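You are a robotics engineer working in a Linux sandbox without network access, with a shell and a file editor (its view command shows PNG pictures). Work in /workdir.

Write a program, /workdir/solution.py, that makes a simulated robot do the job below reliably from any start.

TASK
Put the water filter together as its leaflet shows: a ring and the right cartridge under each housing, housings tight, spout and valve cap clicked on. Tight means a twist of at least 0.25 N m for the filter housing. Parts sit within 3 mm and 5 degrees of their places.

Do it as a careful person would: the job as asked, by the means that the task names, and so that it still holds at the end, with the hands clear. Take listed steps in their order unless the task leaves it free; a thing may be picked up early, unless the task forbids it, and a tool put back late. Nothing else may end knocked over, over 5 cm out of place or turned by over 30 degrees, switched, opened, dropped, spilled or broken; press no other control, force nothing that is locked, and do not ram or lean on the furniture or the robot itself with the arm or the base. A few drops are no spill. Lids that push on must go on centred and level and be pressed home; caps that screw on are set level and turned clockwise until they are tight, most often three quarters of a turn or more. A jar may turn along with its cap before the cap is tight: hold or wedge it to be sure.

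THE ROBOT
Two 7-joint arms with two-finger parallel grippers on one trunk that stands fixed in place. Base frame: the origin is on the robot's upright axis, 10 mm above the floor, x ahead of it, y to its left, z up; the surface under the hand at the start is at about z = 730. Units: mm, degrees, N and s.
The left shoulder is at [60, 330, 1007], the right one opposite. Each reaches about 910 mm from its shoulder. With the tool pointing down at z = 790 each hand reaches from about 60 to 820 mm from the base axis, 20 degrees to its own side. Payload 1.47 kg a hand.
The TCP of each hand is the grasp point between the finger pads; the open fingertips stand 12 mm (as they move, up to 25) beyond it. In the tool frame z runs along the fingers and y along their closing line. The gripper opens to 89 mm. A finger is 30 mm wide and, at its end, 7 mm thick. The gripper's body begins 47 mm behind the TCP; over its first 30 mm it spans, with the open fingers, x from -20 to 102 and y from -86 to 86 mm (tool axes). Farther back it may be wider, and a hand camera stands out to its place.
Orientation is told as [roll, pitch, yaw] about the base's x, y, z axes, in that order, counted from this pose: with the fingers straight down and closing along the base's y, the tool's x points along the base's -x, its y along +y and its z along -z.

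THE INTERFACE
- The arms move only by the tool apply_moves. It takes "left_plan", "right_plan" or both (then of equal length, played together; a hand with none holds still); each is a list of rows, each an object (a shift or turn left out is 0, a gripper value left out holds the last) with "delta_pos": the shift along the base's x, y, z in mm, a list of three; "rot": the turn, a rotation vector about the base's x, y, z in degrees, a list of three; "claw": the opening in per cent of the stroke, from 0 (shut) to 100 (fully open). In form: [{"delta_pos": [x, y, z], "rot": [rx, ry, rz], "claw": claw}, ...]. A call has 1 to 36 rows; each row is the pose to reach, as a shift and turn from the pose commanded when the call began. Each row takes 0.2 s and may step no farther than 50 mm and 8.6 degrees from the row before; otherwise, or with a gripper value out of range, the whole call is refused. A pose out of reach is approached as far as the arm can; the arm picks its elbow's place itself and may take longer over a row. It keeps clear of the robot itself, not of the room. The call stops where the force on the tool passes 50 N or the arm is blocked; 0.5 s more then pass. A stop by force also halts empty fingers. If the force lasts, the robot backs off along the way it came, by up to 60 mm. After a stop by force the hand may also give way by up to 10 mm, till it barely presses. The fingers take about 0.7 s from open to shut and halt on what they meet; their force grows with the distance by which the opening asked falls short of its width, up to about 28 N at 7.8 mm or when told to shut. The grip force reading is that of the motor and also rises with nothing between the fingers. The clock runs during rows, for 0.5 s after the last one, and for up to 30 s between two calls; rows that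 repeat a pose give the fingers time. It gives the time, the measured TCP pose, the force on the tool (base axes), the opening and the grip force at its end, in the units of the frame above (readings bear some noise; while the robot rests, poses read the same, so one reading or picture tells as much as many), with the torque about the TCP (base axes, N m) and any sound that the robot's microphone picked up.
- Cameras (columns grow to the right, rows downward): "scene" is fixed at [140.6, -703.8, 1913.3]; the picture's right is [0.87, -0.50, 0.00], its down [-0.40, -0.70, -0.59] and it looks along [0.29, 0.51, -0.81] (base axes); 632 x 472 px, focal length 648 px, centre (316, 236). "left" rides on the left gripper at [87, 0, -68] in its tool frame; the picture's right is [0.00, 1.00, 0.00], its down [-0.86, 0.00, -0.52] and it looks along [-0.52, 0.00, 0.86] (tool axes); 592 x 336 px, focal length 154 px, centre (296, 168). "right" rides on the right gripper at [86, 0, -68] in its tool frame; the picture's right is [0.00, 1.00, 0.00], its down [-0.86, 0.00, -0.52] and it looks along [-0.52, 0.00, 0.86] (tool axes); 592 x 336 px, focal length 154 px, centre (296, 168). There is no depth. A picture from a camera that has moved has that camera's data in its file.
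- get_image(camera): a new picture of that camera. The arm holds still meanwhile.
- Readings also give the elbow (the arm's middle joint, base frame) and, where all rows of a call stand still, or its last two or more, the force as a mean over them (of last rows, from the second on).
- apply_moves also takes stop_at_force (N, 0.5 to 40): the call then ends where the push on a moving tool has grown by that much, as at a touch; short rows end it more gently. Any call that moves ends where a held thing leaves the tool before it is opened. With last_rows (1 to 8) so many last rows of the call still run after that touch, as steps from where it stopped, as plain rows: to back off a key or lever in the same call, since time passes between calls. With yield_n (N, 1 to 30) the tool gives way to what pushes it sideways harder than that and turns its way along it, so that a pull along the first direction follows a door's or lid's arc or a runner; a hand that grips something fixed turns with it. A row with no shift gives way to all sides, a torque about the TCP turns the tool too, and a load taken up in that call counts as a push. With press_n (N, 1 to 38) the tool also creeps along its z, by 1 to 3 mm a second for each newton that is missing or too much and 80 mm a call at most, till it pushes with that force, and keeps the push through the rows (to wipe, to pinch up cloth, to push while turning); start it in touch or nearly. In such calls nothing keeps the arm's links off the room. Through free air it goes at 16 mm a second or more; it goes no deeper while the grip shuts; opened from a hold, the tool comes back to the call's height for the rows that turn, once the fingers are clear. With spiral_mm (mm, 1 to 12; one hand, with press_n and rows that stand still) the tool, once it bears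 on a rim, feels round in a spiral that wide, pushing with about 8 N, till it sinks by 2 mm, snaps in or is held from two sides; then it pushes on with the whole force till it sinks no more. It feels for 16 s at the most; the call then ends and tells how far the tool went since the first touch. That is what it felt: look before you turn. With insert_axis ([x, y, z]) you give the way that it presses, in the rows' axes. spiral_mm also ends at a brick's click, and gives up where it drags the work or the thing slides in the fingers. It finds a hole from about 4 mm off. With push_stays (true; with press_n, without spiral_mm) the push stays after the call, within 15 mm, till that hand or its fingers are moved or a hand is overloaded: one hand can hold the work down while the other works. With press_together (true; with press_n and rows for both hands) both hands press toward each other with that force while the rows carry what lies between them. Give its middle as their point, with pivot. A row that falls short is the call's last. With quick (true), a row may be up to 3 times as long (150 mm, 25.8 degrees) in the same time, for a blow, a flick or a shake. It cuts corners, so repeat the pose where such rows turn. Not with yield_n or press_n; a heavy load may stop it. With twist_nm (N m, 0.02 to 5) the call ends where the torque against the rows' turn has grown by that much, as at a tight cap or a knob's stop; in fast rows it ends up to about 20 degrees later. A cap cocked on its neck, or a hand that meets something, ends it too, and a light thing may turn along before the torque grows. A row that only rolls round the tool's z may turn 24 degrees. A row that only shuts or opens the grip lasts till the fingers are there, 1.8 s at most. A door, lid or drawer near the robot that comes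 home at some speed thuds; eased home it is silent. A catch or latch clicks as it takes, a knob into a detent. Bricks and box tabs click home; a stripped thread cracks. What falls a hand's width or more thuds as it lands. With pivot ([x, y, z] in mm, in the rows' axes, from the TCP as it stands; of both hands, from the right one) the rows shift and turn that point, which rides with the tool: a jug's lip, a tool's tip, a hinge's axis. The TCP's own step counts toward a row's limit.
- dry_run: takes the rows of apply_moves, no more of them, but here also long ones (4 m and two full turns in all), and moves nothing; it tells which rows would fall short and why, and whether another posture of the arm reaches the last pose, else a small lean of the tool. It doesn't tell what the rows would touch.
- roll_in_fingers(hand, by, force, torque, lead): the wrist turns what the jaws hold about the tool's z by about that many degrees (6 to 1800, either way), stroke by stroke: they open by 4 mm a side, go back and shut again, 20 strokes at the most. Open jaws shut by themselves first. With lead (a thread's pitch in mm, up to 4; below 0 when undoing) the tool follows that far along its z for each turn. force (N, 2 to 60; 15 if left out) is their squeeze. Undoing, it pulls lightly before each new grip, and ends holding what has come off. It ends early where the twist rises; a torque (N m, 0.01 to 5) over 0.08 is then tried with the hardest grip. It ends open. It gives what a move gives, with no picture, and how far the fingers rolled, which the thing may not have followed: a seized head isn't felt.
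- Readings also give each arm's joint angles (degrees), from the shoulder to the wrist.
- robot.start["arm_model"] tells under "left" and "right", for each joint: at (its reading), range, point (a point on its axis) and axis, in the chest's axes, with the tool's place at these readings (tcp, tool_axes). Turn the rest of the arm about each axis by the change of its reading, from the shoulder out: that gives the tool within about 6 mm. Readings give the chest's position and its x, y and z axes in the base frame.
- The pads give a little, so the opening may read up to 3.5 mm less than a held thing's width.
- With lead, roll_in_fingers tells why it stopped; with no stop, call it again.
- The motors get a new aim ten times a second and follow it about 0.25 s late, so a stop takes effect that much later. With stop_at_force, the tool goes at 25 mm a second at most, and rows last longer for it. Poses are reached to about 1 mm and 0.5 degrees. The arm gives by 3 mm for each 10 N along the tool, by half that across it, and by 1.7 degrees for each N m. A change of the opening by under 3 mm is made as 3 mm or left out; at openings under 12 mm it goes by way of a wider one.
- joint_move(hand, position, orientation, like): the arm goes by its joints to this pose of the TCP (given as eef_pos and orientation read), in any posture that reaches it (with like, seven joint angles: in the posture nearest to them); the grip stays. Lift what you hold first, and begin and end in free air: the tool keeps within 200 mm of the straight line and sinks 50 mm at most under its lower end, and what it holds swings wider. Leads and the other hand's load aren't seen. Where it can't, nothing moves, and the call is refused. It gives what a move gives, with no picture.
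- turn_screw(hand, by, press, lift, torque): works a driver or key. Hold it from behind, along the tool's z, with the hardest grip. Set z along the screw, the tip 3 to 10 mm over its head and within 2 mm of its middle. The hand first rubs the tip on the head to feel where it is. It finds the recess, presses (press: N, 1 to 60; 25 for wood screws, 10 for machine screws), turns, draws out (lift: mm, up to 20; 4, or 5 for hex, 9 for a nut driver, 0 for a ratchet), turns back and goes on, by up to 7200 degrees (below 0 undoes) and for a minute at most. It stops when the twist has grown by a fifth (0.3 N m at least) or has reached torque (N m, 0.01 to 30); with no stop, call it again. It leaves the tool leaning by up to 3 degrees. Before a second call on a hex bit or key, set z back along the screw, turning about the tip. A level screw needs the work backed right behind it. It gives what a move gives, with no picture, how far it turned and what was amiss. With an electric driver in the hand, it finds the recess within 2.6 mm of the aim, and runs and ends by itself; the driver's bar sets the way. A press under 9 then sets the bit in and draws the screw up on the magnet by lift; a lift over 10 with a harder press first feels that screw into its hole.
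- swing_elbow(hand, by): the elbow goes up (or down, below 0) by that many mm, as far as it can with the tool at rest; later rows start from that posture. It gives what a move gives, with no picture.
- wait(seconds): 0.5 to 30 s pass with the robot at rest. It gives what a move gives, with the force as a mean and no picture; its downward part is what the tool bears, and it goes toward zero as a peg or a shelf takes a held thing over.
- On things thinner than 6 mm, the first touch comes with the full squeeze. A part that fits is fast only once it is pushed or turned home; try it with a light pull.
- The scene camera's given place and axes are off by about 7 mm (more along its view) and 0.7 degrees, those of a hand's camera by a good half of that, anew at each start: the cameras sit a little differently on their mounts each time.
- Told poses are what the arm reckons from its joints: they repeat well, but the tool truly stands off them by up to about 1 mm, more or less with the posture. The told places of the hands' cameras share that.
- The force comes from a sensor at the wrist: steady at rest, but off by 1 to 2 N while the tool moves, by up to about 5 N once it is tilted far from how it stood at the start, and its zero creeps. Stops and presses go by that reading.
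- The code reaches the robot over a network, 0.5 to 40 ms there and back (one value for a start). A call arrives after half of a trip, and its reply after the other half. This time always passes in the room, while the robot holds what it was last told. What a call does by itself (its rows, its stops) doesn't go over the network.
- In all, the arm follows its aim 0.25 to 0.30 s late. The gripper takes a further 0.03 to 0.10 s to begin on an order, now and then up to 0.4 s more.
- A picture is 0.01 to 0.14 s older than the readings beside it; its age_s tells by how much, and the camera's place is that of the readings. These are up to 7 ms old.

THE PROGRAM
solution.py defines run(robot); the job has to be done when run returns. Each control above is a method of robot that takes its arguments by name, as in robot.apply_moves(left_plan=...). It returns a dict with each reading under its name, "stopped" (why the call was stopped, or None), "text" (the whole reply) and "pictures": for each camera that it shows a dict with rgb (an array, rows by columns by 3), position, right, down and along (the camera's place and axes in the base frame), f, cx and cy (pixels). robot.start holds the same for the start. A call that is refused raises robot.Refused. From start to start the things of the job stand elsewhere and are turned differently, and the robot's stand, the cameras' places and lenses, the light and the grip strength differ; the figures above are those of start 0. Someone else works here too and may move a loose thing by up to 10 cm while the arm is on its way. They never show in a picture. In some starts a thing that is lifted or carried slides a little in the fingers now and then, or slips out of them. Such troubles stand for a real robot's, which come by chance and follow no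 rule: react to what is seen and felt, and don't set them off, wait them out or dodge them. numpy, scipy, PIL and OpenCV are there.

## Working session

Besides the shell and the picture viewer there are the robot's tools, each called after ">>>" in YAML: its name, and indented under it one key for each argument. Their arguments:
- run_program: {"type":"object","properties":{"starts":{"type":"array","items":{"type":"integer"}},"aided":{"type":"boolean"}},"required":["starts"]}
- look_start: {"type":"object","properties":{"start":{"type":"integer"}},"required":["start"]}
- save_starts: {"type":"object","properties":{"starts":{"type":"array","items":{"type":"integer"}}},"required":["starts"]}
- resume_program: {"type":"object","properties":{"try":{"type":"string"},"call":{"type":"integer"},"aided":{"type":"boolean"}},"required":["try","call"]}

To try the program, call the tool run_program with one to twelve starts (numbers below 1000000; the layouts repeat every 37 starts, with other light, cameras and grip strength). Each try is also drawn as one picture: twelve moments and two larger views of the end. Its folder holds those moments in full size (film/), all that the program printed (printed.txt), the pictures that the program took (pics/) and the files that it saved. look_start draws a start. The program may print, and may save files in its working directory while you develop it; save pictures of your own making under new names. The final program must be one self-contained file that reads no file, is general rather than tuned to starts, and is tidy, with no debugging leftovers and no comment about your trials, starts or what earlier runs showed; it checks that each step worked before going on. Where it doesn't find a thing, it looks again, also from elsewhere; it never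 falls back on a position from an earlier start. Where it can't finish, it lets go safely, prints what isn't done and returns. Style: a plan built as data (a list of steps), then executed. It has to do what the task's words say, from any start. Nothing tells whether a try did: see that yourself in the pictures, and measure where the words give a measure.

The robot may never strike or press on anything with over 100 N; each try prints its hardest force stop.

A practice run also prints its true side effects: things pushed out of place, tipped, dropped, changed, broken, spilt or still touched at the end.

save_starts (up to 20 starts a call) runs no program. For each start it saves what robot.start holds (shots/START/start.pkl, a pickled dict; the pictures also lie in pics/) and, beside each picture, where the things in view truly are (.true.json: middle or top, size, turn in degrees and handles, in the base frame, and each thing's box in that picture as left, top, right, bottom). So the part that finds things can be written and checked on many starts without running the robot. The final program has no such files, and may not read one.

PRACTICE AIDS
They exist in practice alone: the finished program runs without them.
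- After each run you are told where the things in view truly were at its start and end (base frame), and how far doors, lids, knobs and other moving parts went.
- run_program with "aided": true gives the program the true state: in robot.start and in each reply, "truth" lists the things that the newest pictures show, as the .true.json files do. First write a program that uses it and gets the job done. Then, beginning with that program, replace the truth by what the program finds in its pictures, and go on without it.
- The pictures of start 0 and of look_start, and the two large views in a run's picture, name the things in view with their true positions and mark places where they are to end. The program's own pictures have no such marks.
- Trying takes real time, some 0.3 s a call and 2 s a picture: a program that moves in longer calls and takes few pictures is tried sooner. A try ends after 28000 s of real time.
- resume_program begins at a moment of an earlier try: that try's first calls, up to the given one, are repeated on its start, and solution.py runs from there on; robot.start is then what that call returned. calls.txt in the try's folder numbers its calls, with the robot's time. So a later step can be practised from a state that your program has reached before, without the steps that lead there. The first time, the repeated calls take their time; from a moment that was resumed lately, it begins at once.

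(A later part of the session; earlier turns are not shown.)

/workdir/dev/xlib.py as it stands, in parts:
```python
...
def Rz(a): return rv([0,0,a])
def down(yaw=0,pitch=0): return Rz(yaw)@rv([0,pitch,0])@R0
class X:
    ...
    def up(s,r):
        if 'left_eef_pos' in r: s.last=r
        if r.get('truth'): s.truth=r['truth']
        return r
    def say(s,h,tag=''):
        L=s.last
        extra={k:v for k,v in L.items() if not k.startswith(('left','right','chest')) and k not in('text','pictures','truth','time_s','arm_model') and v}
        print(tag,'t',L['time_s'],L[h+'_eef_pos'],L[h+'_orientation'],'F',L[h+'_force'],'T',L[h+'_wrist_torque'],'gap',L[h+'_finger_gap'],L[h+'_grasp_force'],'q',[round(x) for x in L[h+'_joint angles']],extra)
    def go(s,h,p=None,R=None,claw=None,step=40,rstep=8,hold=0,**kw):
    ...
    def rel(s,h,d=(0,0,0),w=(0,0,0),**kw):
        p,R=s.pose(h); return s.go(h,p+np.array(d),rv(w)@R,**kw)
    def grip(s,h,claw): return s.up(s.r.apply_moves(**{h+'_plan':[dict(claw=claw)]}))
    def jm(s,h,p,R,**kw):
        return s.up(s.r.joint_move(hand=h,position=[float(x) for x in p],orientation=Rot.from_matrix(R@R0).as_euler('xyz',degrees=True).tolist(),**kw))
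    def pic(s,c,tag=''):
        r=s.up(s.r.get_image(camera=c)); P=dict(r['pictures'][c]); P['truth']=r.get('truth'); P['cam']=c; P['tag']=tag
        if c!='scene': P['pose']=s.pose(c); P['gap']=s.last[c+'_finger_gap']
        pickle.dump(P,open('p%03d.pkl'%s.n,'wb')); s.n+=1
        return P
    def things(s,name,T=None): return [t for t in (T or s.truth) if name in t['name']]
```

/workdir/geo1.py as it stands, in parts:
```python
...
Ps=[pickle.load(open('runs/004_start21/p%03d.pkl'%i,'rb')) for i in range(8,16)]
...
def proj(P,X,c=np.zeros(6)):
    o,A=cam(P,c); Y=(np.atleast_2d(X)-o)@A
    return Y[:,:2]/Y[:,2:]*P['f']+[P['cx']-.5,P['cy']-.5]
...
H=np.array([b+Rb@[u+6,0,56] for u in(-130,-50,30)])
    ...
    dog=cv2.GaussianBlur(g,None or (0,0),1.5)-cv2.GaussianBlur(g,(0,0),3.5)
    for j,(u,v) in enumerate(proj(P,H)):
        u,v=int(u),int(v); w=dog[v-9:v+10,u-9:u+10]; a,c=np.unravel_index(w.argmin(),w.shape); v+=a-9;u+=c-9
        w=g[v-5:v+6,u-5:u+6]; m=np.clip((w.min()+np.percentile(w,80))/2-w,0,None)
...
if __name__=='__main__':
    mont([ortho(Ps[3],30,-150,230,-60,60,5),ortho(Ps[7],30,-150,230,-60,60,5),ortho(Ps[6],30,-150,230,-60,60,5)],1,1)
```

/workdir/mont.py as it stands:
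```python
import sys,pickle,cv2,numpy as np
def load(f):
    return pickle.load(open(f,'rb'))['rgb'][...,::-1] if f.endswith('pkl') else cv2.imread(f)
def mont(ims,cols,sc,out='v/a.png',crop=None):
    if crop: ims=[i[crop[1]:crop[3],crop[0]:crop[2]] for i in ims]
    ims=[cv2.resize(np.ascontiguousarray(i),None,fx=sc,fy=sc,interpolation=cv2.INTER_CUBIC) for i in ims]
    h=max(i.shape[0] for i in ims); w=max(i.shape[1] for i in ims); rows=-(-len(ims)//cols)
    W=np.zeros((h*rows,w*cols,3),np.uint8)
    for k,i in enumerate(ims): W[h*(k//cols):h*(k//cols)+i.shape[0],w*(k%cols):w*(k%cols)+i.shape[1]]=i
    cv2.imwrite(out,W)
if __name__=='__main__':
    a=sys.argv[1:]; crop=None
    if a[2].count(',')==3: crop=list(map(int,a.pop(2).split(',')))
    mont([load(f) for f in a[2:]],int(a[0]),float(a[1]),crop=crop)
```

View /workdir/v/a.png

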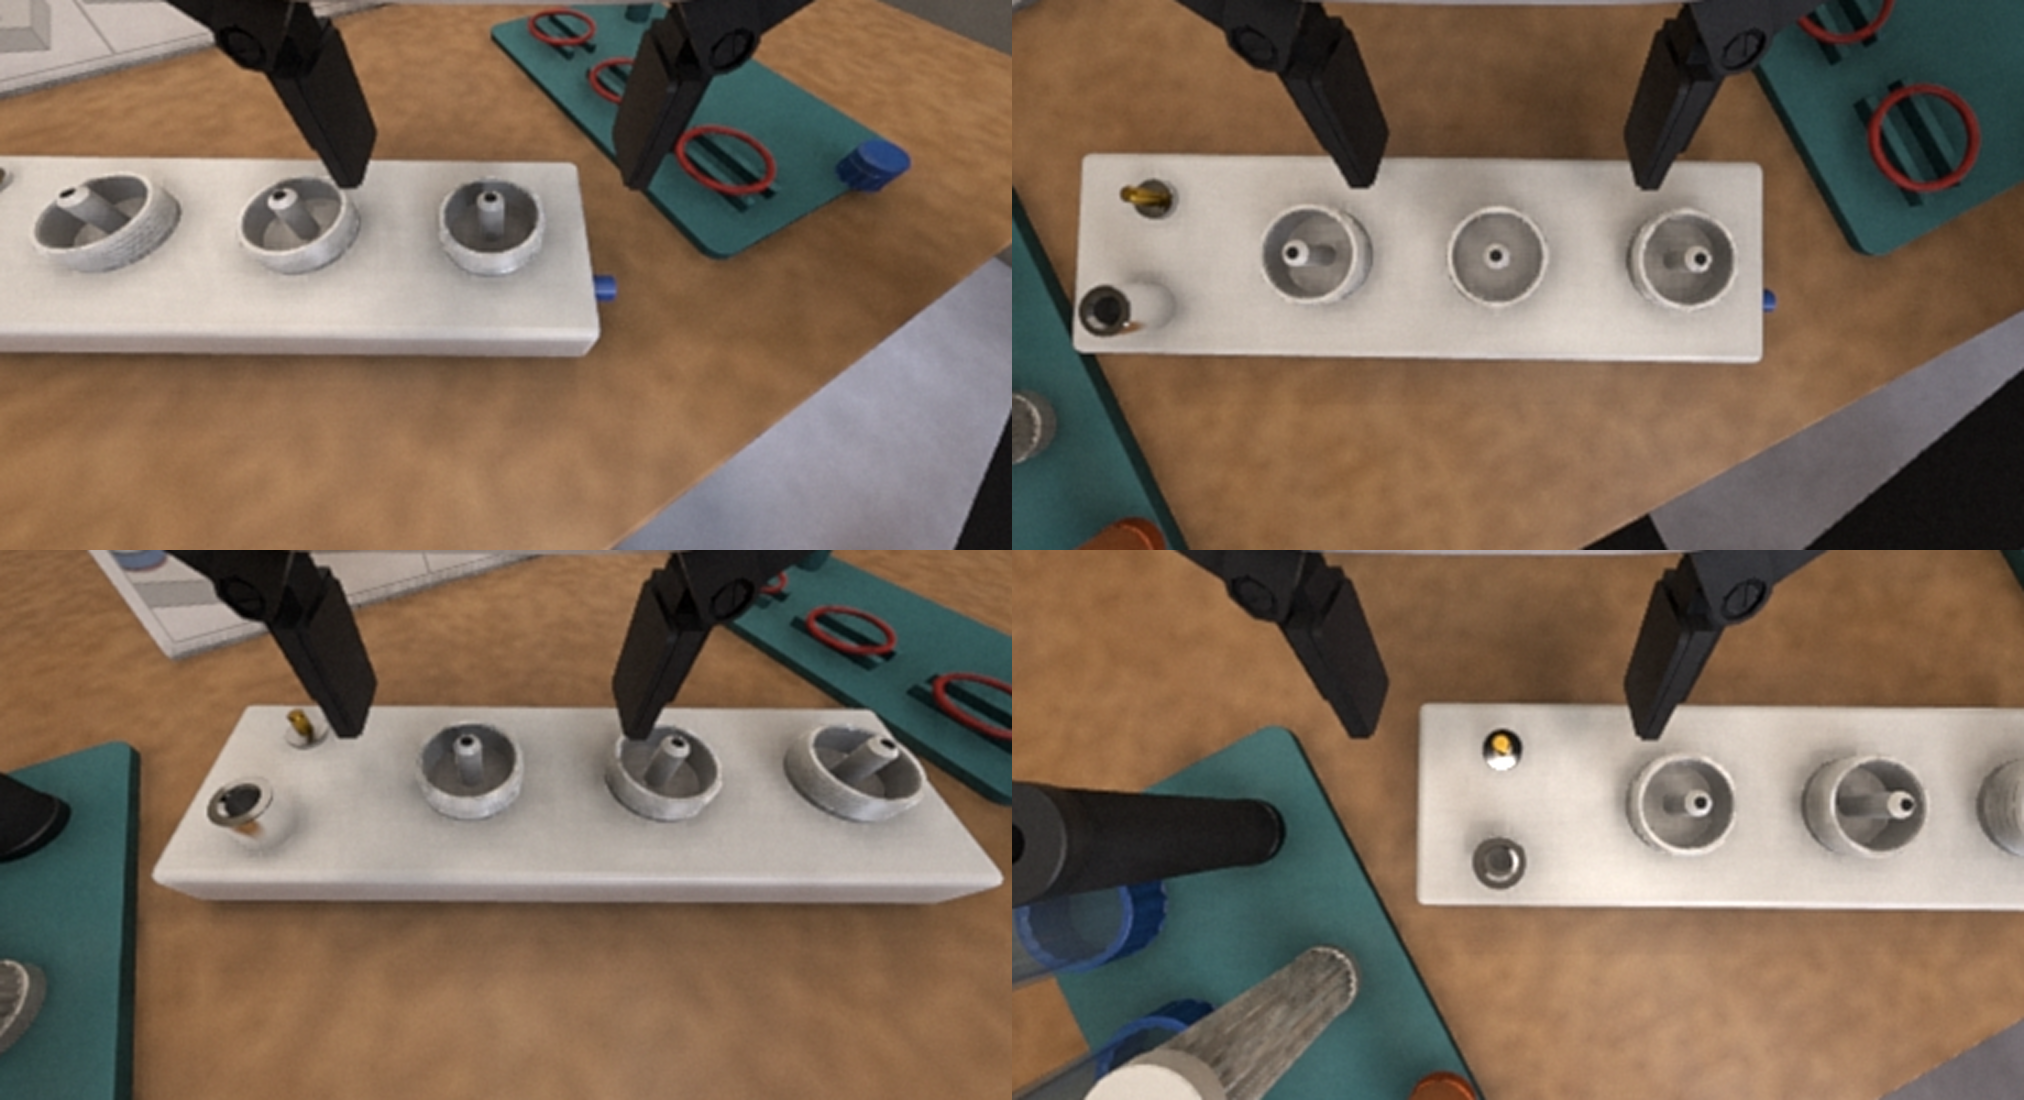

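```bash
cd /workdir; sed -i 's/        u,v=int(u),int(v); w=dog/        if not 20<u<570: continue\n        u,v=int(u),int(v); w=dog/' geo1.py; python3 geo1.py
```

```text
[ 1.41  1.1   3.56  0.2  -0.81 -1.24]
[  2.85   0.08  -1.1   -1.35   0.12   2.7    0.73  11.74  -1.99  -4.63   0.09   1.57  -7.27  -0.67   4.86   6.89  -0.62  -2.94  -5.56  -4.58   5.3
  -6.68   6.95  -1.16   0.93  -1.5  -11.12   5.94  -3.36   0.01  -0.52   6.55   0.81   2.58  -0.05   2.02  -1.05   3.31  16.37  -0.4    5.02   0.03
  -0.27  -7.39   0.09   0.07   0.24   0.1   -0.4   -0.62]
[[-126.37   -3.55   47.93]
 [ -41.3     2.84   56.81]
 [  38.75   -1.35   53.89]]
```

```bash
cd /workdir; python3 - <<'E'
s=open('geo1.py').read()
s=s.replace("obs=[]\n","""un=lambda X,Y:(591-((X%1012+.5)/2.2-.5+66),335-((Y%550+.5)/2.2-.5+50))
obs=[(k,j,*un(X,Y)) for k,j,X,Y in [(0,0,490,198),(0,1,277,196),(0,2,68,193),(3,0,1701,259),(3,1,1495,256),(3,2,1292,253),(4,0,887,746),(4,1,677,744),(4,2,467,742),(7,1,1906,804),(7,2,1701,803)]]
def res(x): return np.concatenate([proj(Ps[k],x[6+3*j:9+3*j],x[:6])[0]-[u,v] for k,j,u,v in obs]+[x[:3]/3*.2,x[3:6]/.4*.2])
r=least_squares(res,np.r_[np.zeros(6),H.ravel()]); H=r.x[6:].reshape(3,3); c0=r.x[:6]
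obs=[]
""").replace("enumerate(proj(P,H))","enumerate(proj(P,H,c0))").replace("v-9:v+10,u-9:u+10","v-3:v+4,u-3:u+4").replace("v+=a-9;u+=c-9","v+=a-3;u+=c-3")
s=s.replace("-150,230,-60,60,5","-150,230,-60,60,4")
open('geo1.py','w').write(s)
E
python3 geo1.py
```

```text
[  0.08  -1.81 -11.53   0.14  -0.24  -0.11]
[-0.2   0.16 -0.37 -0.55 -0.1   0.21  0.11  0.07  0.09  0.08  0.01  0.04  0.13  0.03  0.13  0.34  0.29  0.19  0.23 -0.33  0.19 -0.42  0.11 -0.4
 -0.5   0.28  0.11 -0.37 -0.53 -0.32 -0.08  0.07 -0.05  0.13 -0.03  0.17  0.27 -0.88 -0.39  0.57  0.06 -0.15 -0.06  0.09  0.17  0.18  0.07  0.15
  0.01 -0.12 -0.77  0.07 -0.12 -0.06]
[[-114.74    0.96   57.21]
 [ -29.81    0.26   57.2 ]
 [  55.16   -0.42   57.16]]
```

View /workdir/v/a.png

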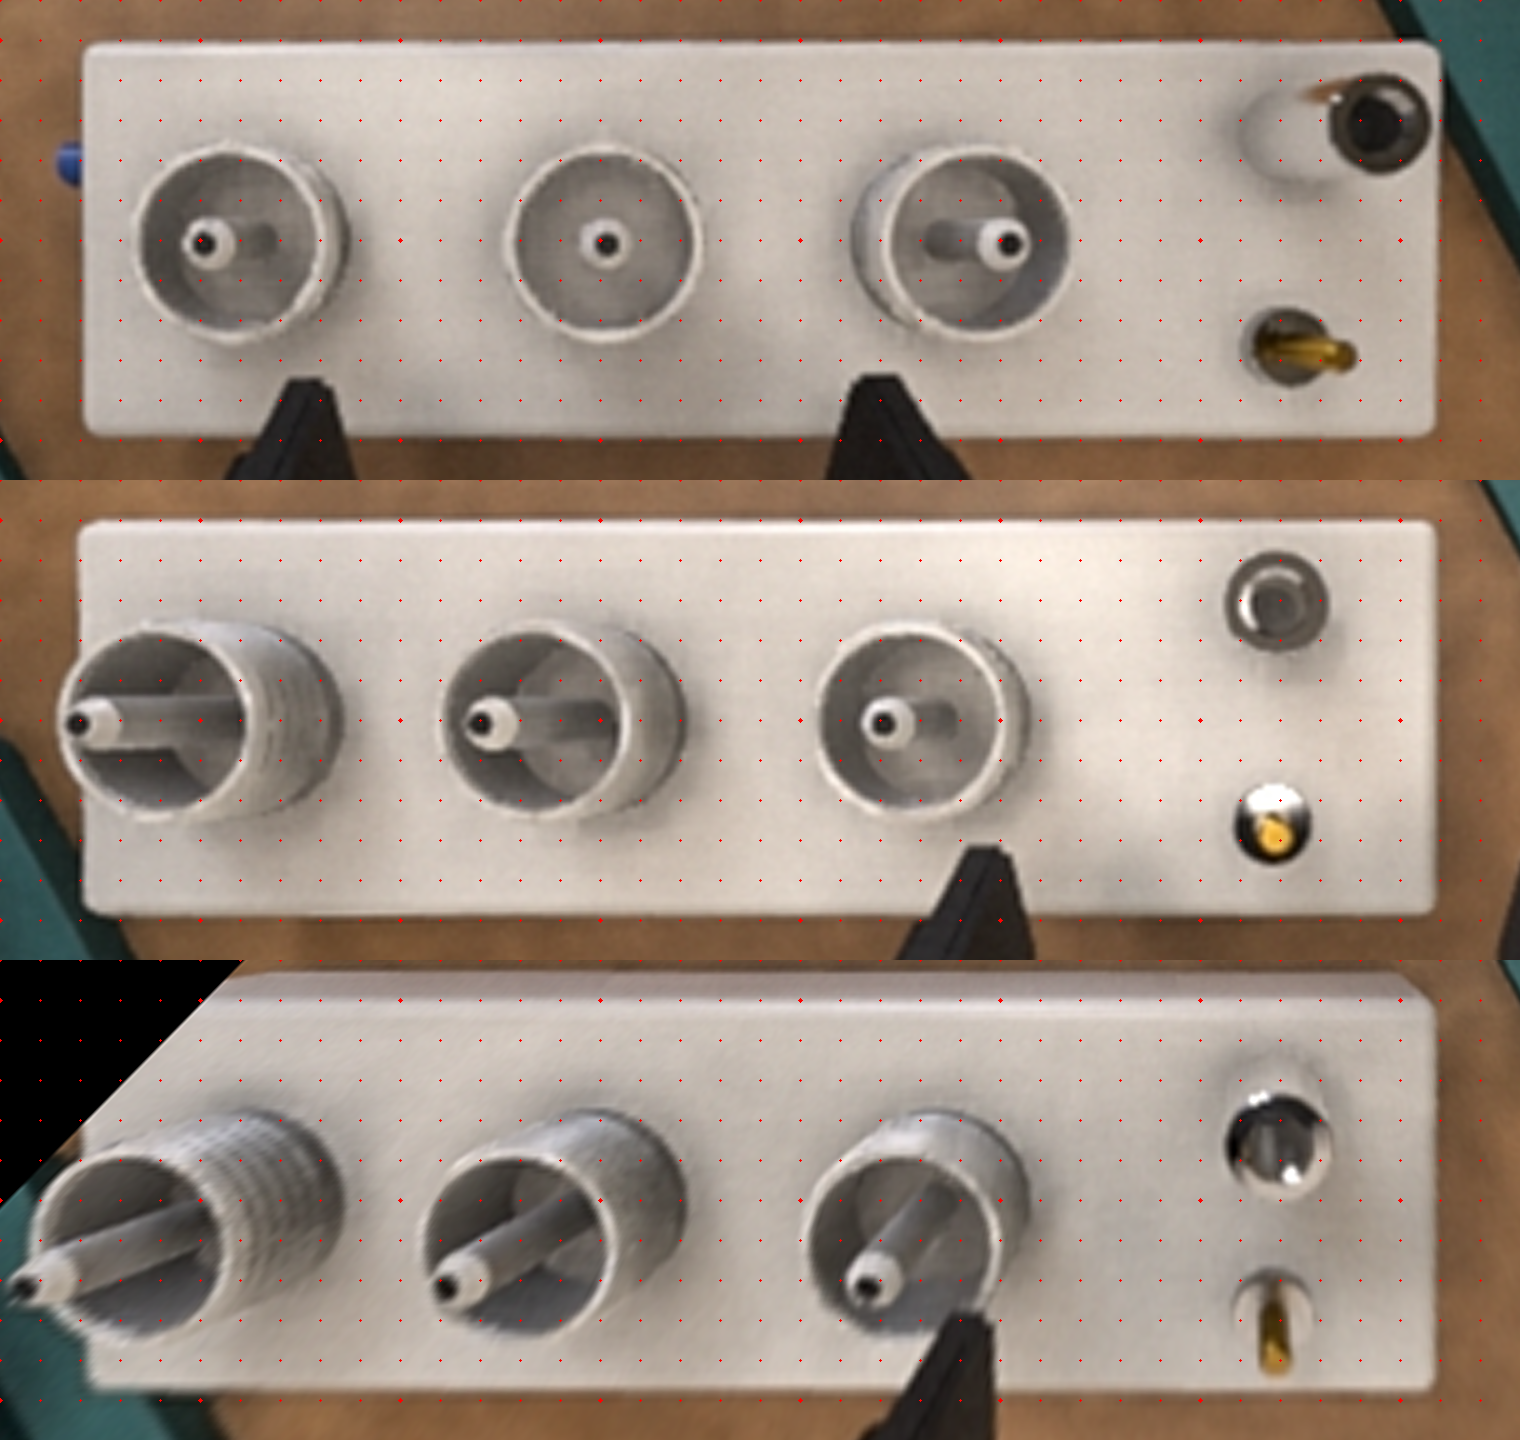

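```bash
cd /workdir; cat >> dev/xlib.py <<'E'
def ext(g): return 12+np.sqrt(55**2-(35.465-(88.8-g)/2)**2)-42.04
def cl(g): return float(np.clip(g/88.8*100,0,100))
def V(*a): return np.array(a,float)
def show(x,name): print('   ',[(t['name'][:8],t['centre'],t['size'],t['yaw'],t['tilt'],{k:v for k,v in t.items() if k not in('name','centre','size','yaw','tilt','foot_top_z')}) for t in x.things(name)])
E
cat > dev/e2.py <<'E'
def run(robot):
    x=X(robot); T=x.truth; h='right'; z0=732
    by=50.55; Rb=Rz(by); o=V(481,-139,z0)+Rb@[-34,0,0]
    x.go('left',[400,450,1050],down())
    rings=x.things('ring')
    for i,(g,r) in enumerate(zip([54,51,0],rings)):
        c=V(*r['centre']); R=down(-11)
        off=V(0,0,0) if g else Rz(-11)@V(0,26,0)
        g0=70 if g else 20
        x.go(h,c+off+[0,0,90],R,claw=cl(g0)); x.pic(h)
        e=ext(max(g,4))-4
        x.go(h,c+off+[0,0,e],R,step=20); x.go(h,c+off+[0,0,e],R);x.say(h,'at'); x.pic(h)
        x.grip(h,cl(g)); x.say(h,'grip'); x.pic(h); show(x,'ring')
        x.rel(h,[0,0,70]); x.say(h,'lift'); x.pic(h); show(x,'ring')
        R=down(by-90); t=o+Rb@[85*(i-1),0,0]+Rz(by-90+11)@off
        x.go(h,t+[0,0,64+e],R);x.go(h,t+[0,0,64+e],R); x.say(h,'over'); x.pic(h); show(x,'ring')
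        x.go(h,t+[0,0,(35 if g else 51)+e],R,step=5,stop_at_force=4); x.say(h,'down'); x.pic(h); show(x,'ring')
        x.grip(h,cl(66 if g else 14)); x.rel(h,[0,0,50]); x.pic(h); show(x,'ring')
E
cat dev/xlib.py dev/e2.py > solution.py
```

```text
(no output)
```

>>> run_program:
  starts: [21]
  aided: true

```text
start 21: the program ran to its end; ended at 42 s after 52 calls; force stops 0; side effects: none; picture: runs/005_start21/film.png
truly, at the start (base frame, mm): filter base middle [481.0, -139.0, 760.0], turned 51.0 degrees; cotton cartridge middle [553.0, 98.0, 786.0], turned -101.0 degrees; carbon cartridge middle [641.0, 81.0, 786.0], turned -101.0 degrees; ceramic cartridge middle [460.0, 92.0, 786.0], turned -33.0 degrees; sealing ring middle [370.0, -381.0, 750.0], turned -101.0 degrees; sealing ring middle [458.0, -398.0, 750.0], turned -101.0 degrees; sealing ring middle [547.0, -415.0, 750.0], turned -101.0 degrees; filter housing middle [480.0, 199.0, 788.0], turned -101.0 degrees; filter housing middle [569.0, 182.0, 788.0], turned -101.0 degrees; filter housing middle [657.0, 165.0, 788.0], turned -101.0 degrees; swan-neck spout middle [494.0, -491.0, 818.0], turned 169.0 degrees; valve cap middle [311.0, -446.0, 750.0], turned 114.0 degrees; cartridge board middle [561.0, 142.0, 736.0], turned -101.0 degrees; seal board middle [451.0, -437.0, 746.0], turned -101.0 degrees; filter leaflet middle [824.0, -224.0, 865.0], turned -98.0 degrees; thumb nut middle [722.0, 372.0, 748.0], turned -101.0 degrees
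truly, at the end (base frame, mm): filter base middle [481.0, -139.0, 760.0], turned 51.0 degrees; cotton cartridge middle [553.0, 98.0, 786.0], turned -101.0 degrees; carbon cartridge middle [641.0, 81.0, 786.0], turned -101.0 degrees; ceramic cartridge middle [460.0, 92.0, 786.0], turned -33.0 degrees; sealing ring middle [372.0, -377.0, 750.0], turned -100.0 degrees; sealing ring middle [460.0, -393.0, 750.0], turned -100.0 degrees; sealing ring middle [513.0, -101.0, 766.0], turned -129.0 degrees; filter housing middle [480.0, 199.0, 788.0], turned -101.0 degrees; filter housing middle [569.0, 182.0, 788.0], turned -101.0 degrees; filter housing middle [657.0, 165.0, 788.0], turned -101.0 degrees; swan-neck spout middle [499.0, -486.0, 818.0], turned 170.0 degrees; valve cap middle [314.0, -444.0, 750.0], turned 115.0 degrees; cartridge board middle [561.0, 142.0, 736.0], turned -101.0 degrees; filter leaflet middle [824.0, -224.0, 865.0], turned -98.0 degrees; seal board middle [454.0, -433.0, 746.0], turned -100.0 degrees; peg middle [723.0, 427.0, 773.0], turned -101.0 degrees
ow's line, as far along as the tool got", 'stopped in row 6 (right hand)': "the force on the tool changed by as much as was asked; the commanded pose now lies on the row's line, as far along as the tool got"}
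    [('sealing ', [369.0, -380.0, 750.0], [56.0, 56.0, 4.0], -101.0, 0, {}), ('sealing ', [457.0, -398.0, 750.0], [56.0, 56.0, 4.0], -101.0, 0, {}), ('sealing ', [547.0, -415.0, 750.0], [56.0, 56.0, 4.0], -101.0, 0, {})]
    [('sealing ', [369.0, -380.0, 750.0], [56.0, 56.0, 4.0], -101.0, 0, {}), ('sealing ', [457.0, -398.0, 750.0], [56.0, 56.0, 4.0], -101.0, 0, {}), ('sealing ', [547.0, -415.0, 750.0], [56.0, 56.0, 4.0], -101.0, 0, {})]
at t 34.1 [552.9, -388.7, 773.3] [-0.3, 0.0, -11.1] F [-1.9, -0.3, 10.4] T [-0.17, 0.08, 0.03] gap 20.4 0.8 q [113, -49, -114, 118, -58, 55, -138] {}
grip t 35.0 [553.4, -389.5, 773.2] [0.0, -0.3, -11.0] F [-0.2, -0.7, 9.8] T [-0.1, 0.12, 0.05] gap 8.8 28.8 q [112, -49, -114, 118, -58, 54, -138] {}
    [('sealing ', [372.0, -377.0, 750.0], [56.0, 56.0, 4.0], -100.0, 0, {}), ('sealing ', [460.0, -393.0, 750.0], [56.0, 56.0, 4.0], -100.0, 0, {}), ('sealing ', [549.0, -413.0, 751.0], [56.0, 56.0, 4.0], -101.0, 1, {})]
lift t 35.9 [550.9, -389.6, 837.7] [0.2, -0.1, -11.1] F [-0.2, -0.2, 0.2] T [0.04, -0.03, 0.0] gap 8.8 28.4 q [106, -44, -104, 118, -51, 61, -142] {}
    [('sealing ', [372.0, -377.0, 750.0], [56.0, 56.0, 4.0], -100.0, 0, {}), ('sealing ', [460.0, -393.0, 750.0], [56.0, 56.0, 4.0], -100.0, 0, {}), ('sealing ', [546.0, -413.0, 815.0], [56.0, 56.0, 4.0], -101.0, 1, {})]
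over t 38.9 [529.7, -78.9, 817.4] [-0.1, 0.2, -39.5] F [0.0, 0.1, -0.3] T [-0.01, 0.0, 0.01] gap 8.8 27.9 q [153, -44, -116, 110, -48, 58, -82] {}
    [('sealing ', [372.0, -377.0, 750.0], [56.0, 56.0, 4.0], -100.0, 0, {}), ('sealing ', [460.0, -393.0, 750.0], [56.0, 56.0, 4.0], -100.0, 0, {}), ('sealing ', [515.0, -97.0, 795.0], [56.0, 56.0, 4.0], -129.0, 1, {})]
down t 40.0 [529.9, -80.0, 803.6] [0.4, -0.2, -39.1] F [-0.1, 0.4, 0.0] T [-0.05, -0.03, 0.01] gap 8.8 27.8 q [154, -44, -118, 111, -48, 56, -81] {}
    [('sealing ', [372.0, -377.0, 750.0], [56.0, 56.0, 4.0], -100.0, 0, {}), ('sealing ', [460.0, -393.0, 750.0], [56.0, 56.0, 4.0], -100.0, 0, {}), ('sealing ', [515.0, -98.0, 781.0], [56.0, 56.0, 4.0], -129.0, 1, {})]
    [('sealing ', [372.0, -377.0, 750.0], [56.0, 56.0, 4.0], -100.0, 0, {}), ('sealing ', [460.0, -393.0, 750.0], [56.0, 56.0, 4.0], -100.0, 0, {}), ('sealing ', [513.0, -101.0, 766.0], [56.0, 56.0, 4.0], -129.0, 0, {})]
```

```bash
cd /workdir; grep -v sealing runs/005_start21/printed.txt | cut -c1-170; python3 mont.py 6 1.7 196,110,396,260 runs/005_start21/p0*.pkl
```

```text
at t 6.5 [370.4, -381.4, 768.0] [0.1, -0.4, -11.4] F [-0.2, 0.1, 0.5] T [-0.01, -0.02, 0.01] gap 69.9 0.0 q [72, -44, -91, 155, -68, 49, -131] {}
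grip t 8.0 [370.3, -381.4, 768.0] [0.1, -0.4, -11.4] F [-0.2, 0.1, 0.4] T [-0.02, -0.03, 0.01] gap 54.0 0.2 q [71, -44, -91, 155, -68, 49, -131] {}
lift t 8.9 [370.0, -380.9, 838.0] [0.2, -0.5, -11.4] F [0.0, -0.2, -0.1] T [0.01, 0.0, 0.0] gap 54.0 0.0 q [60, -49, -71, 154, -55, 61, -137] {}
over t 11.0 [404.5, -231.9, 813.2] [0.3, 0.0, -39.3] F [-0.3, -0.3, -0.2] T [0.02, -0.03, 0.0] gap 54.0 0.0 q [95, -27, -83, 149, -41, 42, -95] {}
down t 13.1 [406.2, -229.5, 786.7] [0.1, 0.0, -39.3] F [0.0, 0.0, 0.7] T [-0.05, 0.0, 0.01] gap 54.0 0.3 q [106, -25, -95, 149, -43, 37, -93] {'stopped': "stopped in row 
at t 20.1 [457.7, -398.2, 768.6] [0.2, -0.4, -10.8] F [-0.2, -0.1, 0.0] T [0.01, -0.02, 0.01] gap 69.9 0.1 q [92, -44, -104, 138, -62, 49, -136] {}
grip t 21.0 [457.6, -398.2, 768.7] [0.2, -0.4, -10.8] F [-0.1, 0.3, 0.2] T [-0.03, -0.02, 0.01] gap 51.2 0.4 q [92, -44, -104, 138, -62, 49, -136] {}
lift t 21.9 [456.9, -397.5, 838.5] [0.2, -0.5, -10.8] F [-0.5, -0.1, 0.1] T [0.02, -0.05, 0.01] gap 51.2 0.1 q [81, -41, -88, 138, -52, 57, -141] {}
over t 25.9 [458.7, -163.9, 814.5] [0.1, 0.0, -39.5] F [-0.1, 0.0, 0.1] T [0.01, -0.01, 0.0] gap 50.8 0.0 q [128, -30, -104, 134, -42, 47, -88] {}
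down t 28.1 [460.7, -165.4, 787.3] [-0.2, 0.1, -39.6] F [-0.9, -0.6, 1.9] T [0.03, -0.07, 0.0] gap 50.8 0.1 q [133, -33, -111, 133, -47, 45, -85] {'stopped': "stopped in 
at t 34.1 [552.9, -388.7, 773.3] [-0.3, 0.0, -11.1] F [-1.9, -0.3, 10.4] T [-0.17, 0.08, 0.03] gap 20.4 0.8 q [113, -49, -114, 118, -58, 55, -138] {}
grip t 35.0 [553.4, -389.5, 773.2] [0.0, -0.3, -11.0] F [-0.2, -0.7, 9.8] T [-0.1, 0.12, 0.05] gap 8.8 28.8 q [112, -49, -114, 118, -58, 54, -138] {}
lift t 35.9 [550.9, -389.6, 837.7] [0.2, -0.1, -11.1] F [-0.2, -0.2, 0.2] T [0.04, -0.03, 0.0] gap 8.8 28.4 q [106, -44, -104, 118, -51, 61, -142] {}
over t 38.9 [529.7, -78.9, 817.4] [-0.1, 0.2, -39.5] F [0.0, 0.1, -0.3] T [-0.01, 0.0, 0.01] gap 8.8 27.9 q [153, -44, -116, 110, -48, 58, -82] {}
down t 40.0 [529.9, -80.0, 803.6] [0.4, -0.2, -39.1] F [-0.1, 0.4, 0.0] T [-0.05, -0.03, 0.01] gap 8.8 27.8 q [154, -44, -118, 111, -48, 56, -81] {}
```

View /workdir/v/a.png

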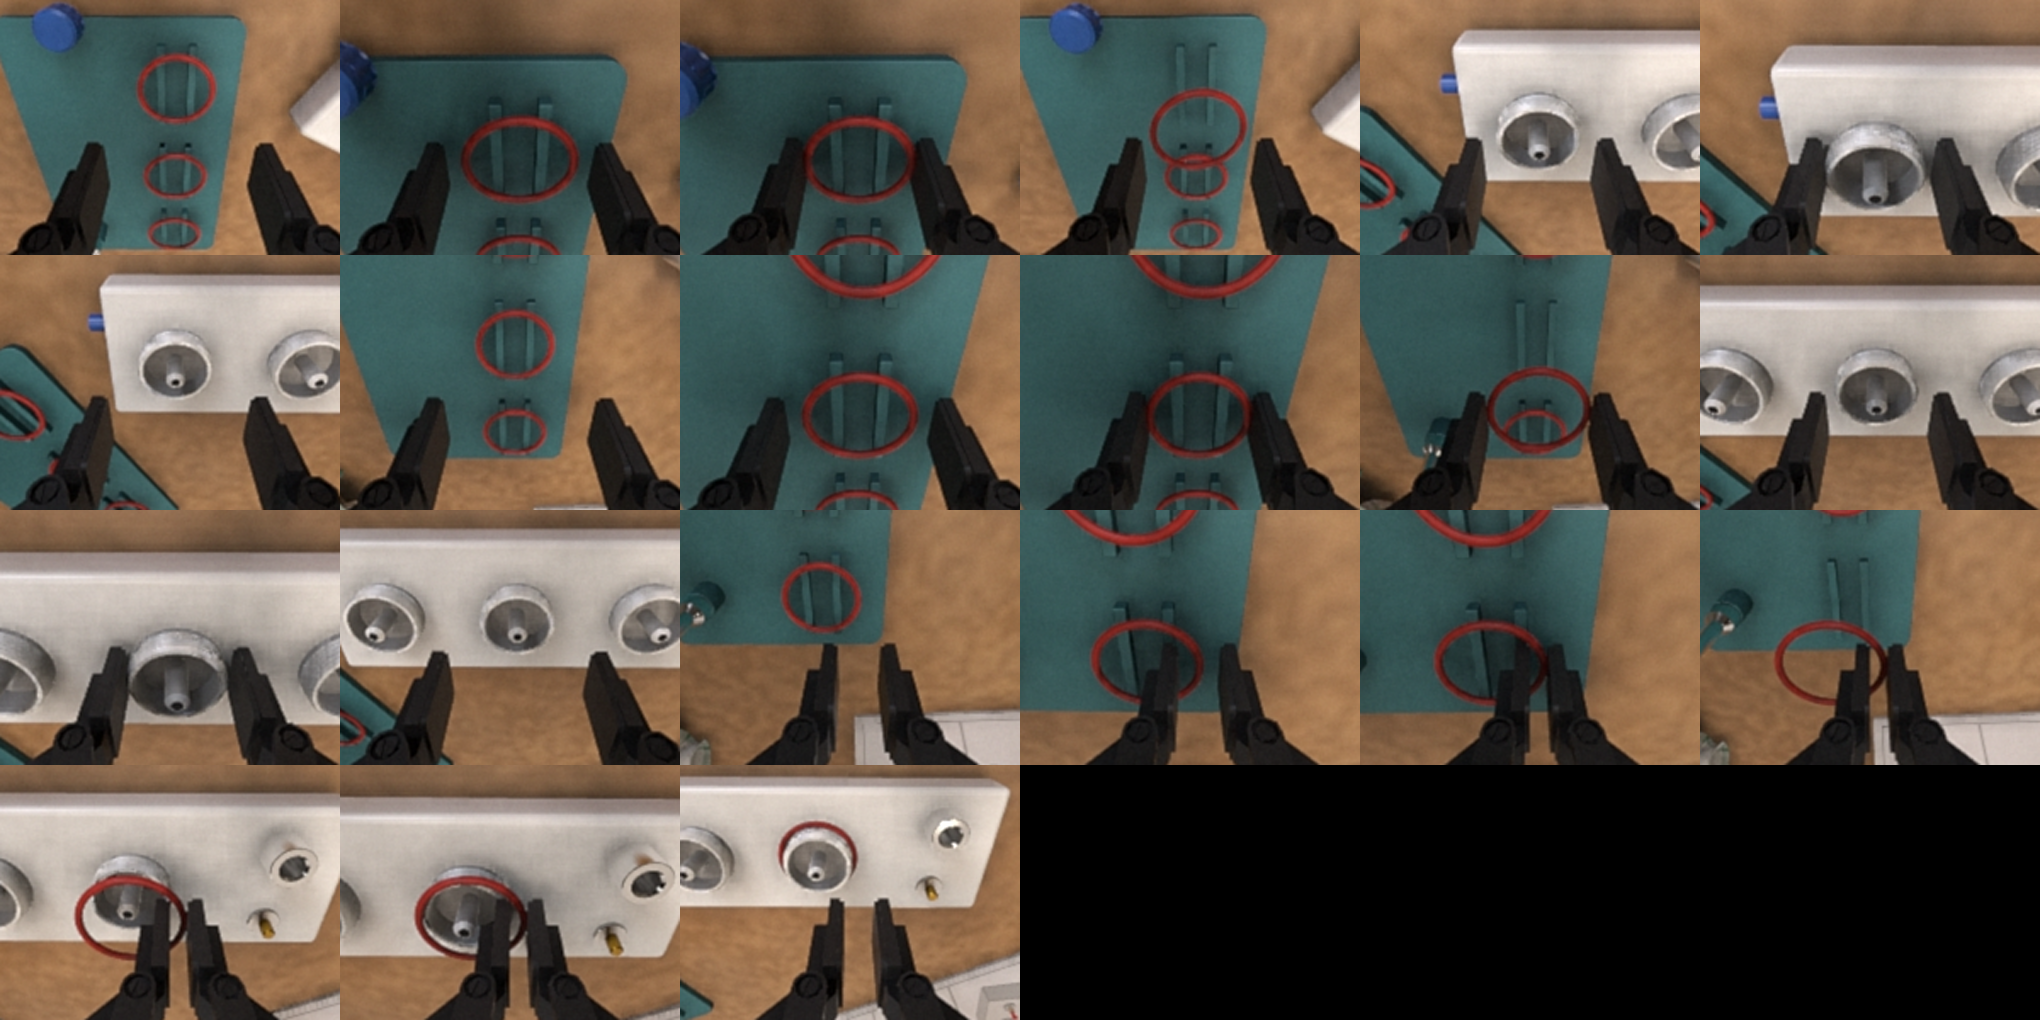

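```bash
cd /workdir; python3 - <<'E'
s=open('dev/xlib.py').read()
s=s.replace("""        extra={k:v for k,v in L.items() if not k.startswith(('left','right','chest')) and k not in('text','pictures','truth','time_s','arm_model') and v}""","""        extra=[l[:400] for l in L['text'].split('\\n') if not l.startswith(('left_','right_','chest','time_s'))and 'joints allow' not in l]""")
s+='''
def posture(x,h,p,yaw):
    sg=1 if h=='right' else -1
    hd=np.degrees(np.arctan2(p[1]+sg*330,p[0]-60)); rel=(yaw-hd)%360-180
    x.jm(h,p,down(yaw),like=[sg*hd,0,0,110,0,70,-sg*rel]); x.say(h,'posture')
'''
open('dev/xlib.py','w').write(s)
E
cat > dev/e3.py <<'E'
def run(robot):
    x=X(robot); T=x.truth; h='left'; z0=732
    by=50.55; Rb=Rz(by); o=V(481,-139,z0)+Rb@[-34,0,0]
    x.rel('right',[0,0,120]); posture(x,'right',[400,-480,1000],-50)
    posture(x,h,[450,150,980],-60)
    c=V(460,92,832); R=down(-60)
    x.go(h,c+[0,0,60],R,claw=cl(60)); x.pic(h)
    x.go(h,c+[0,0,-3],R,step=20); x.say(h,'at'); x.grip(h,0); x.say(h,'grip'); x.rel(h,[0,0,110]); x.say(h,'lift');x.pic(h); show(x,'ceramic')
    t=o+Rb@[85,0,0]; R=down(by-90-180)
    x.go(h,t+[0,0,190],down(-130));x.go(h,t+[0,0,89+62],R);x.go(h,t+[0,0,89+62],R); x.say(h,'over'); x.pic(h); show(x,'ceramic')
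    x.go(h,t+[0,0,89+25],R,step=5,stop_at_force=6); x.say(h,'down'); x.pic(h); show(x,'ceramic')
    x.go(h,hold=8,press_n=20); x.say(h,'press'); x.pic(h); show(x,'ceramic')
    x.grip(h,cl(55)); x.rel(h,[0,0,70])
    c=V(480,199,836); R=down(-191)
    x.go(h,c+[0,0,80],R,claw=cl(75)); x.pic(h)
    x.go(h,c+[0,0,-12],R,step=20); x.say(h,'at'); x.grip(h,0); x.say(h,'grip'); x.rel(h,[0,0,135]); x.say(h,'lift');x.pic(h); show(x,'housing')
    R=down(by-90-180)
    x.go(h,t+[0,0,84+135],R);x.go(h,t+[0,0,84+135],R); x.say(h,'over'); x.pic(h); show(x,'housing')
    x.go(h,t+[0,0,84+25],R,step=5,stop_at_force=6); x.say(h,'down'); x.pic(h); show(x,'housing')
    x.go(h,hold=4,press_n=10,spiral_mm=4); x.say(h,'press'); x.pic(h); show(x,'housing')
    for i in range(4):
        x.up(robot.roll_in_fingers(hand=h,by=240,force=40,torque=.35,lead=3)); x.say(h,'roll'); x.pic(h); show(x,'housing'); show(x,'base')
E
cat dev/xlib.py dev/e3.py > solution.py
```

```text
(no output)
```

>>> resume_program:
  try: "005_start21"
  call: 52
  aided: true

```text
start 21: the program ran to its end; ended at 180 s after 40 calls; force stops 0; side effects: none; picture: runs/006_start21/film.png
truly, at the start (base frame, mm): filter base middle [481.0, -139.0, 760.0], turned 51.0 degrees; cotton cartridge middle [553.0, 98.0, 786.0], turned -101.0 degrees; carbon cartridge middle [641.0, 81.0, 786.0], turned -101.0 degrees; ceramic cartridge middle [460.0, 92.0, 786.0], turned -33.0 degrees; sealing ring middle [370.0, -381.0, 750.0], turned -101.0 degrees; sealing ring middle [458.0, -398.0, 750.0], turned -101.0 degrees; sealing ring middle [547.0, -415.0, 750.0], turned -101.0 degrees; filter housing middle [480.0, 199.0, 788.0], turned -101.0 degrees; filter housing middle [569.0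, 182.0, 788.0], turned -101.0 degrees; filter housing middle [657.0, 165.0, 788.0], turned -101.0 degrees; swan-neck spout middle [494.0, -491.0, 818.0], turned 169.0 degrees; valve cap middle [311.0, -446.0, 750.0], turned 114.0 degrees; cartridge board middle [561.0, 142.0, 736.0], turned -101.0 degrees; seal board middle [451.0, -437.0, 746.0], turned -101.0 degrees; filter leaflet middle [824.0, -224.0, 865.0], turned -98.0 degrees; thumb nut middle [722.0, 372.0, 748.0], turned -101.0 degrees
truly, at the end (base frame, mm): filter base middle [480.0, -137.0, 760.0], turned 51.0 degrees; cotton cartridge middle [553.0, 98.0, 786.0], turned -101.0 degrees; carbon cartridge middle [641.0, 81.0, 786.0], turned -101.0 degrees; ceramic cartridge middle [513.0, -98.0, 810.0], turned 168.0 degrees; sealing ring middle [372.0, -377.0, 750.0], turned -100.0 degrees; sealing ring middle [460.0, -393.0, 750.0], turned -100.0 degrees; filter housing middle [512.0, -98.0, 816.0], turned -137.0 degrees; filter housing middle [569.0, 182.0, 788.0], turned -101.0 degrees; filter housing middle [657.0, 165.0, 788.0], turned -101.0 degrees; swan-neck spout middle [499.0, -486.0, 818.0], turned 170.0 degrees; valve cap middle [314.0, -444.0, 750.0], turned 115.0 degrees; cartridge board middle [561.0, 142.0, 736.0], turned -101.0 degrees; seal board middle [454.0, -433.0, 746.0], turned -100.0 degrees; filter leaflet middle [824.0, -224.0, 865.0], turned -98.0 degrees; checked towel middle [682.0, -674.0, 752.0], its own corners [[589.0, -619.0, 733.0], [596.0, -733.0, 733.0], [749.0, -737.0, 733.0], [701.0, -590.0, 742.0]], 27% lying open
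, 57.0, 96.0], -101.0, 0, {}), ('filter h', [657.0, 165.0, 788.0], [57.0, 57.0, 96.0], -101.0, 0, {})]
press t 104.1 [512.6, -98.2, 857.0] [-0.3, 0.1, 138.0] F [6.9, -3.7, 5.2] T [-0.2, 0.25, -0.03] gap 51.6 27.7 q [18, 41, 34, 85, -25, 62, 16] ['the left tool went since the first touch: [-0.4, 1.4, -0.1]']
    [('filter h', [513.0, -98.0, 822.0], [57.0, 57.0, 96.0], -132.0, 0, {}), ('filter h', [569.0, 182.0, 788.0], [57.0, 57.0, 96.0], -101.0, 0, {}), ('filter h', [657.0, 165.0, 788.0], [57.0, 57.0, 96.0], -101.0, 0, {})]
roll t 123.4 [513.4, -98.5, 855.5] [-0.2, -1.0, 78.4] F [0.5, 0.2, 0.3] T [-0.02, 0.07, 0.01] gap 64.7 0.1 q [17, 42, 37, 84, -28, 64, -42] ['fingers rolled: 240.0', 'strokes: 3']
    [('filter h', [513.0, -98.0, 820.0], [57.0, 57.0, 96.0], -11.0, 0, {}), ('filter h', [569.0, 182.0, 788.0], [57.0, 57.0, 96.0], -101.0, 0, {}), ('filter h', [657.0, 165.0, 788.0], [57.0, 57.0, 96.0], -101.0, 0, {})]
    [('filter b', [481.0, -138.0, 760.0], [352.0, 100.0, 56.0], 51.0, 0, {})]
roll t 142.0 [513.0, -98.5, 853.7] [0.2, -1.3, 18.1] F [0.4, -0.1, 0.1] T [0.01, 0.06, 0.0] gap 64.7 0.2 q [14, 43, 40, 85, -31, 63, -101] ['fingers rolled: 240.0', 'strokes: 3']
    [('filter h', [513.0, -98.0, 818.0], [57.0, 57.0, 96.0], 108.0, 0, {}), ('filter h', [569.0, 182.0, 788.0], [57.0, 57.0, 96.0], -101.0, 0, {}), ('filter h', [657.0, 165.0, 788.0], [57.0, 57.0, 96.0], -101.0, 0, {})]
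    [('filter b', [481.0, -138.0, 760.0], [352.0, 100.0, 56.0], 51.0, 0, {})]
roll t 159.7 [512.6, -96.6, 852.2] [0.5, -1.0, -41.9] F [0.2, 0.0, 0.0] T [-0.01, 0.04, 0.0] gap 64.7 0.0 q [9, 46, 48, 86, -37, 64, -158] ['fingers rolled: 240.0', 'strokes: 2']
    [('filter h', [512.0, -98.0, 816.0], [57.0, 57.0, 96.0], -133.0, 0, {}), ('filter h', [569.0, 182.0, 788.0], [57.0, 57.0, 96.0], -101.0, 0, {}), ('filter h', [657.0, 165.0, 788.0], [57.0, 57.0, 96.0], -101.0, 0, {})]
    [('filter b', [480.0, -137.0, 760.0], [352.0, 100.0, 56.0], 51.0, 0, {})]
roll t 180.3 [512.4, -97.8, 852.0] [0.0, 0.9, 135.0] F [0.0, -0.1, 0.5] T [0.01, 0.02, 0.0] gap 64.7 0.1 q [31, 36, 16, 87, -12, 57, 5] ['fingers rolled: 1.0', 'strokes: 2', 'stopped: the twist at the wrist rose to the torque asked for']
    [('filter h', [512.0, -98.0, 816.0], [57.0, 57.0, 96.0], -137.0, 0, {}), ('filter h', [569.0, 182.0, 788.0], [57.0, 57.0, 96.0], -101.0, 0, {}), ('filter h', [657.0, 165.0, 788.0], [57.0, 57.0, 96.0], -101.0, 0, {})]
    [('filter b', [480.0, -137.0, 760.0], [352.0, 100.0, 56.0], 51.0, 0, {})]
```

```bash
cd /workdir; head -26 runs/006_start21/printed.txt | cut -c1-220 | sed 's/, (.filter h.*//; s/stopped in row.*/STOP/'; python3 mont.py 5 1.5 176,90,416,300 runs/006_start21/p00*.pkl runs/006_start21/p01[034].pkl
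```

```text
posture t 46.7 [399.5, -480.0, 1000.2] [-0.1, -0.1, -49.8] F [0.0, 0.0, -0.1] T [0.0, 0.01, 0.0] gap 14.0 0.0 q [-5, -21, -16, 132, -6, 69, -148] []
posture t 53.6 [449.9, 149.7, 979.8] [0.0, 0.0, -60.2] F [0.4, 0.4, 0.5] T [-0.05, 0.07, 0.0] gap 88.8 0.0 q [16, -8, 8, 124, 1, 64, 144] []
at t 56.0 [460.3, 92.0, 829.9] [0.0, 0.0, -59.8] F [0.3, -0.2, 0.1] T [0.03, 0.04, 0.01] gap 60.1 0.1 q [19, 11, 12, 128, -3, 41, 153] []
grip t 57.7 [460.3, 92.0, 829.8] [0.1, 0.0, -59.9] F [0.1, 0.0, 0.0] T [0.0, 0.01, 0.0] gap 36.4 27.5 q [19, 11, 12, 128, -3, 41, 153] []
lift t 59.0 [459.9, 92.2, 939.9] [0.0, 0.0, -59.8] F [0.1, -0.1, -0.5] T [0.01, 0.03, 0.0] gap 36.4 27.7 q [19, 1, 12, 121, 0, 59, 151] []
    [('ceramic ', [460.0, 91.0, 897.0], [37.0, 35.0, 92.0], -33.0, 0, {})]
over t 64.9 [513.1, -99.4, 883.2] [0.1, 0.0, 140.8] F [0.3, 0.1, -0.5] T [-0.02, 0.06, 0.0] gap 36.4 27.7 q [18, 39, 34, 82, -23, 66, 17] []
    [('ceramic ', [512.0, -98.0, 840.0], [37.0, 35.0, 92.0], 168.0, 0, {})]
down t 67.2 [514.3, -100.6, 854.0] [-0.3, 0.0, 140.3] F [0.7, -0.1, 0.5] T [-0.05, 0.04, 0.01] gap 36.4 28.0 q [18, 42, 35, 84, -26, 63, 18] ["STOP
    [('ceramic ', [513.0, -100.0, 811.0], [37.0, 35.0, 92.0], 167.0, 0, {})]
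press t 69.5 [514.8, -101.2, 853.9] [-0.3, 0.5, 140.3] F [-3.5, 4.3, 18.8] T [0.04, 0.11, -0.01] gap 36.4 28.0 q [18, 42, 35, 84, -26, 62, 18] []
    [('ceramic ', [514.0, -100.0, 811.0], [37.0, 35.0, 92.0], 168.0, 0, {})]
at t 76.2 [480.2, 198.3, 823.4] [-0.2, -0.1, 169.0] F [-0.3, -0.3, 0.0] T [0.03, -0.04, 0.01] gap 74.8 0.0 q [-10, 9, 27, 134, -7, 39, 11] []
grip t 77.8 [479.9, 198.3, 823.3] [-0.2, -0.1, 169.0] F [-0.4, -0.3, 0.2] T [0.04, -0.06, 0.0] gap 51.6 28.2 q [-10, 9, 27, 134, -7, 39, 11] []
lift t 79.1 [479.4, 198.1, 958.3] [-0.2, -0.2, 169.0] F [0.6, -0.4, -0.8] T [0.07, 0.1, 0.0] gap 51.6 27.4 q [-10, -6, 27, 124, 3, 61, 4] []
    [('filter h', [480.0, 198.0, 924.0], [57.0, 57.0, 96.0], -101.0, 0, {})
over t 82.1 [513.5, -99.6, 951.3] [0.0, -0.1, 140.7] F [0.5, 0.1, -0.7] T [-0.02, 0.07, -0.01] gap 51.6 28.2 q [18, 37, 38, 75, -23, 76, 17] []
    [('filter h', [514.0, -100.0, 917.0], [57.0, 57.0, 96.0], -129.0, 0, {})
down t 87.0 [512.9, -99.6, 857.3] [-0.1, 0.4, 140.2] F [0.2, 0.1, 0.4] T [-0.02, -0.01, 0.0] gap 51.6 27.7 q [18, 41, 35, 85, -26, 62, 18] ["STOP
    [('filter h', [513.0, -100.0, 822.0], [57.0, 57.0, 96.0], -130.0, 0, {})
press t 104.1 [512.6, -98.2, 857.0] [-0.3, 0.1, 138.0] F [6.9, -3.7, 5.2] T [-0.2, 0.25, -0.03] gap 51.6 27.7 q [18, 41, 34, 85, -25, 62, 16] ['the left tool went since the first touch: [-0.4, 1.4, -0.1]']
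    [('filter h', [513.0, -98.0, 822.0], [57.0, 57.0, 96.0], -132.0, 0, {})
roll t 123.4 [513.4, -98.5, 855.5] [-0.2, -1.0, 78.4] F [0.5, 0.2, 0.3] T [-0.02, 0.07, 0.01] gap 64.7 0.1 q [17, 42, 37, 84, -28, 64, -42] ['fingers rolled: 240.0', 'strokes: 3']
    [('filter h', [513.0, -98.0, 820.0], [57.0, 57.0, 96.0], -11.0, 0, {})
    [('filter b', [481.0, -138.0, 760.0], [352.0, 100.0, 56.0], 51.0, 0, {})]
roll t 142.0 [513.0, -98.5, 853.7] [0.2, -1.3, 18.1] F [0.4, -0.1, 0.1] T [0.01, 0.06, 0.0] gap 64.7 0.2 q [14, 43, 40, 85, -31, 63, -101] ['fingers rolled: 240.0', 'strokes: 3']
```

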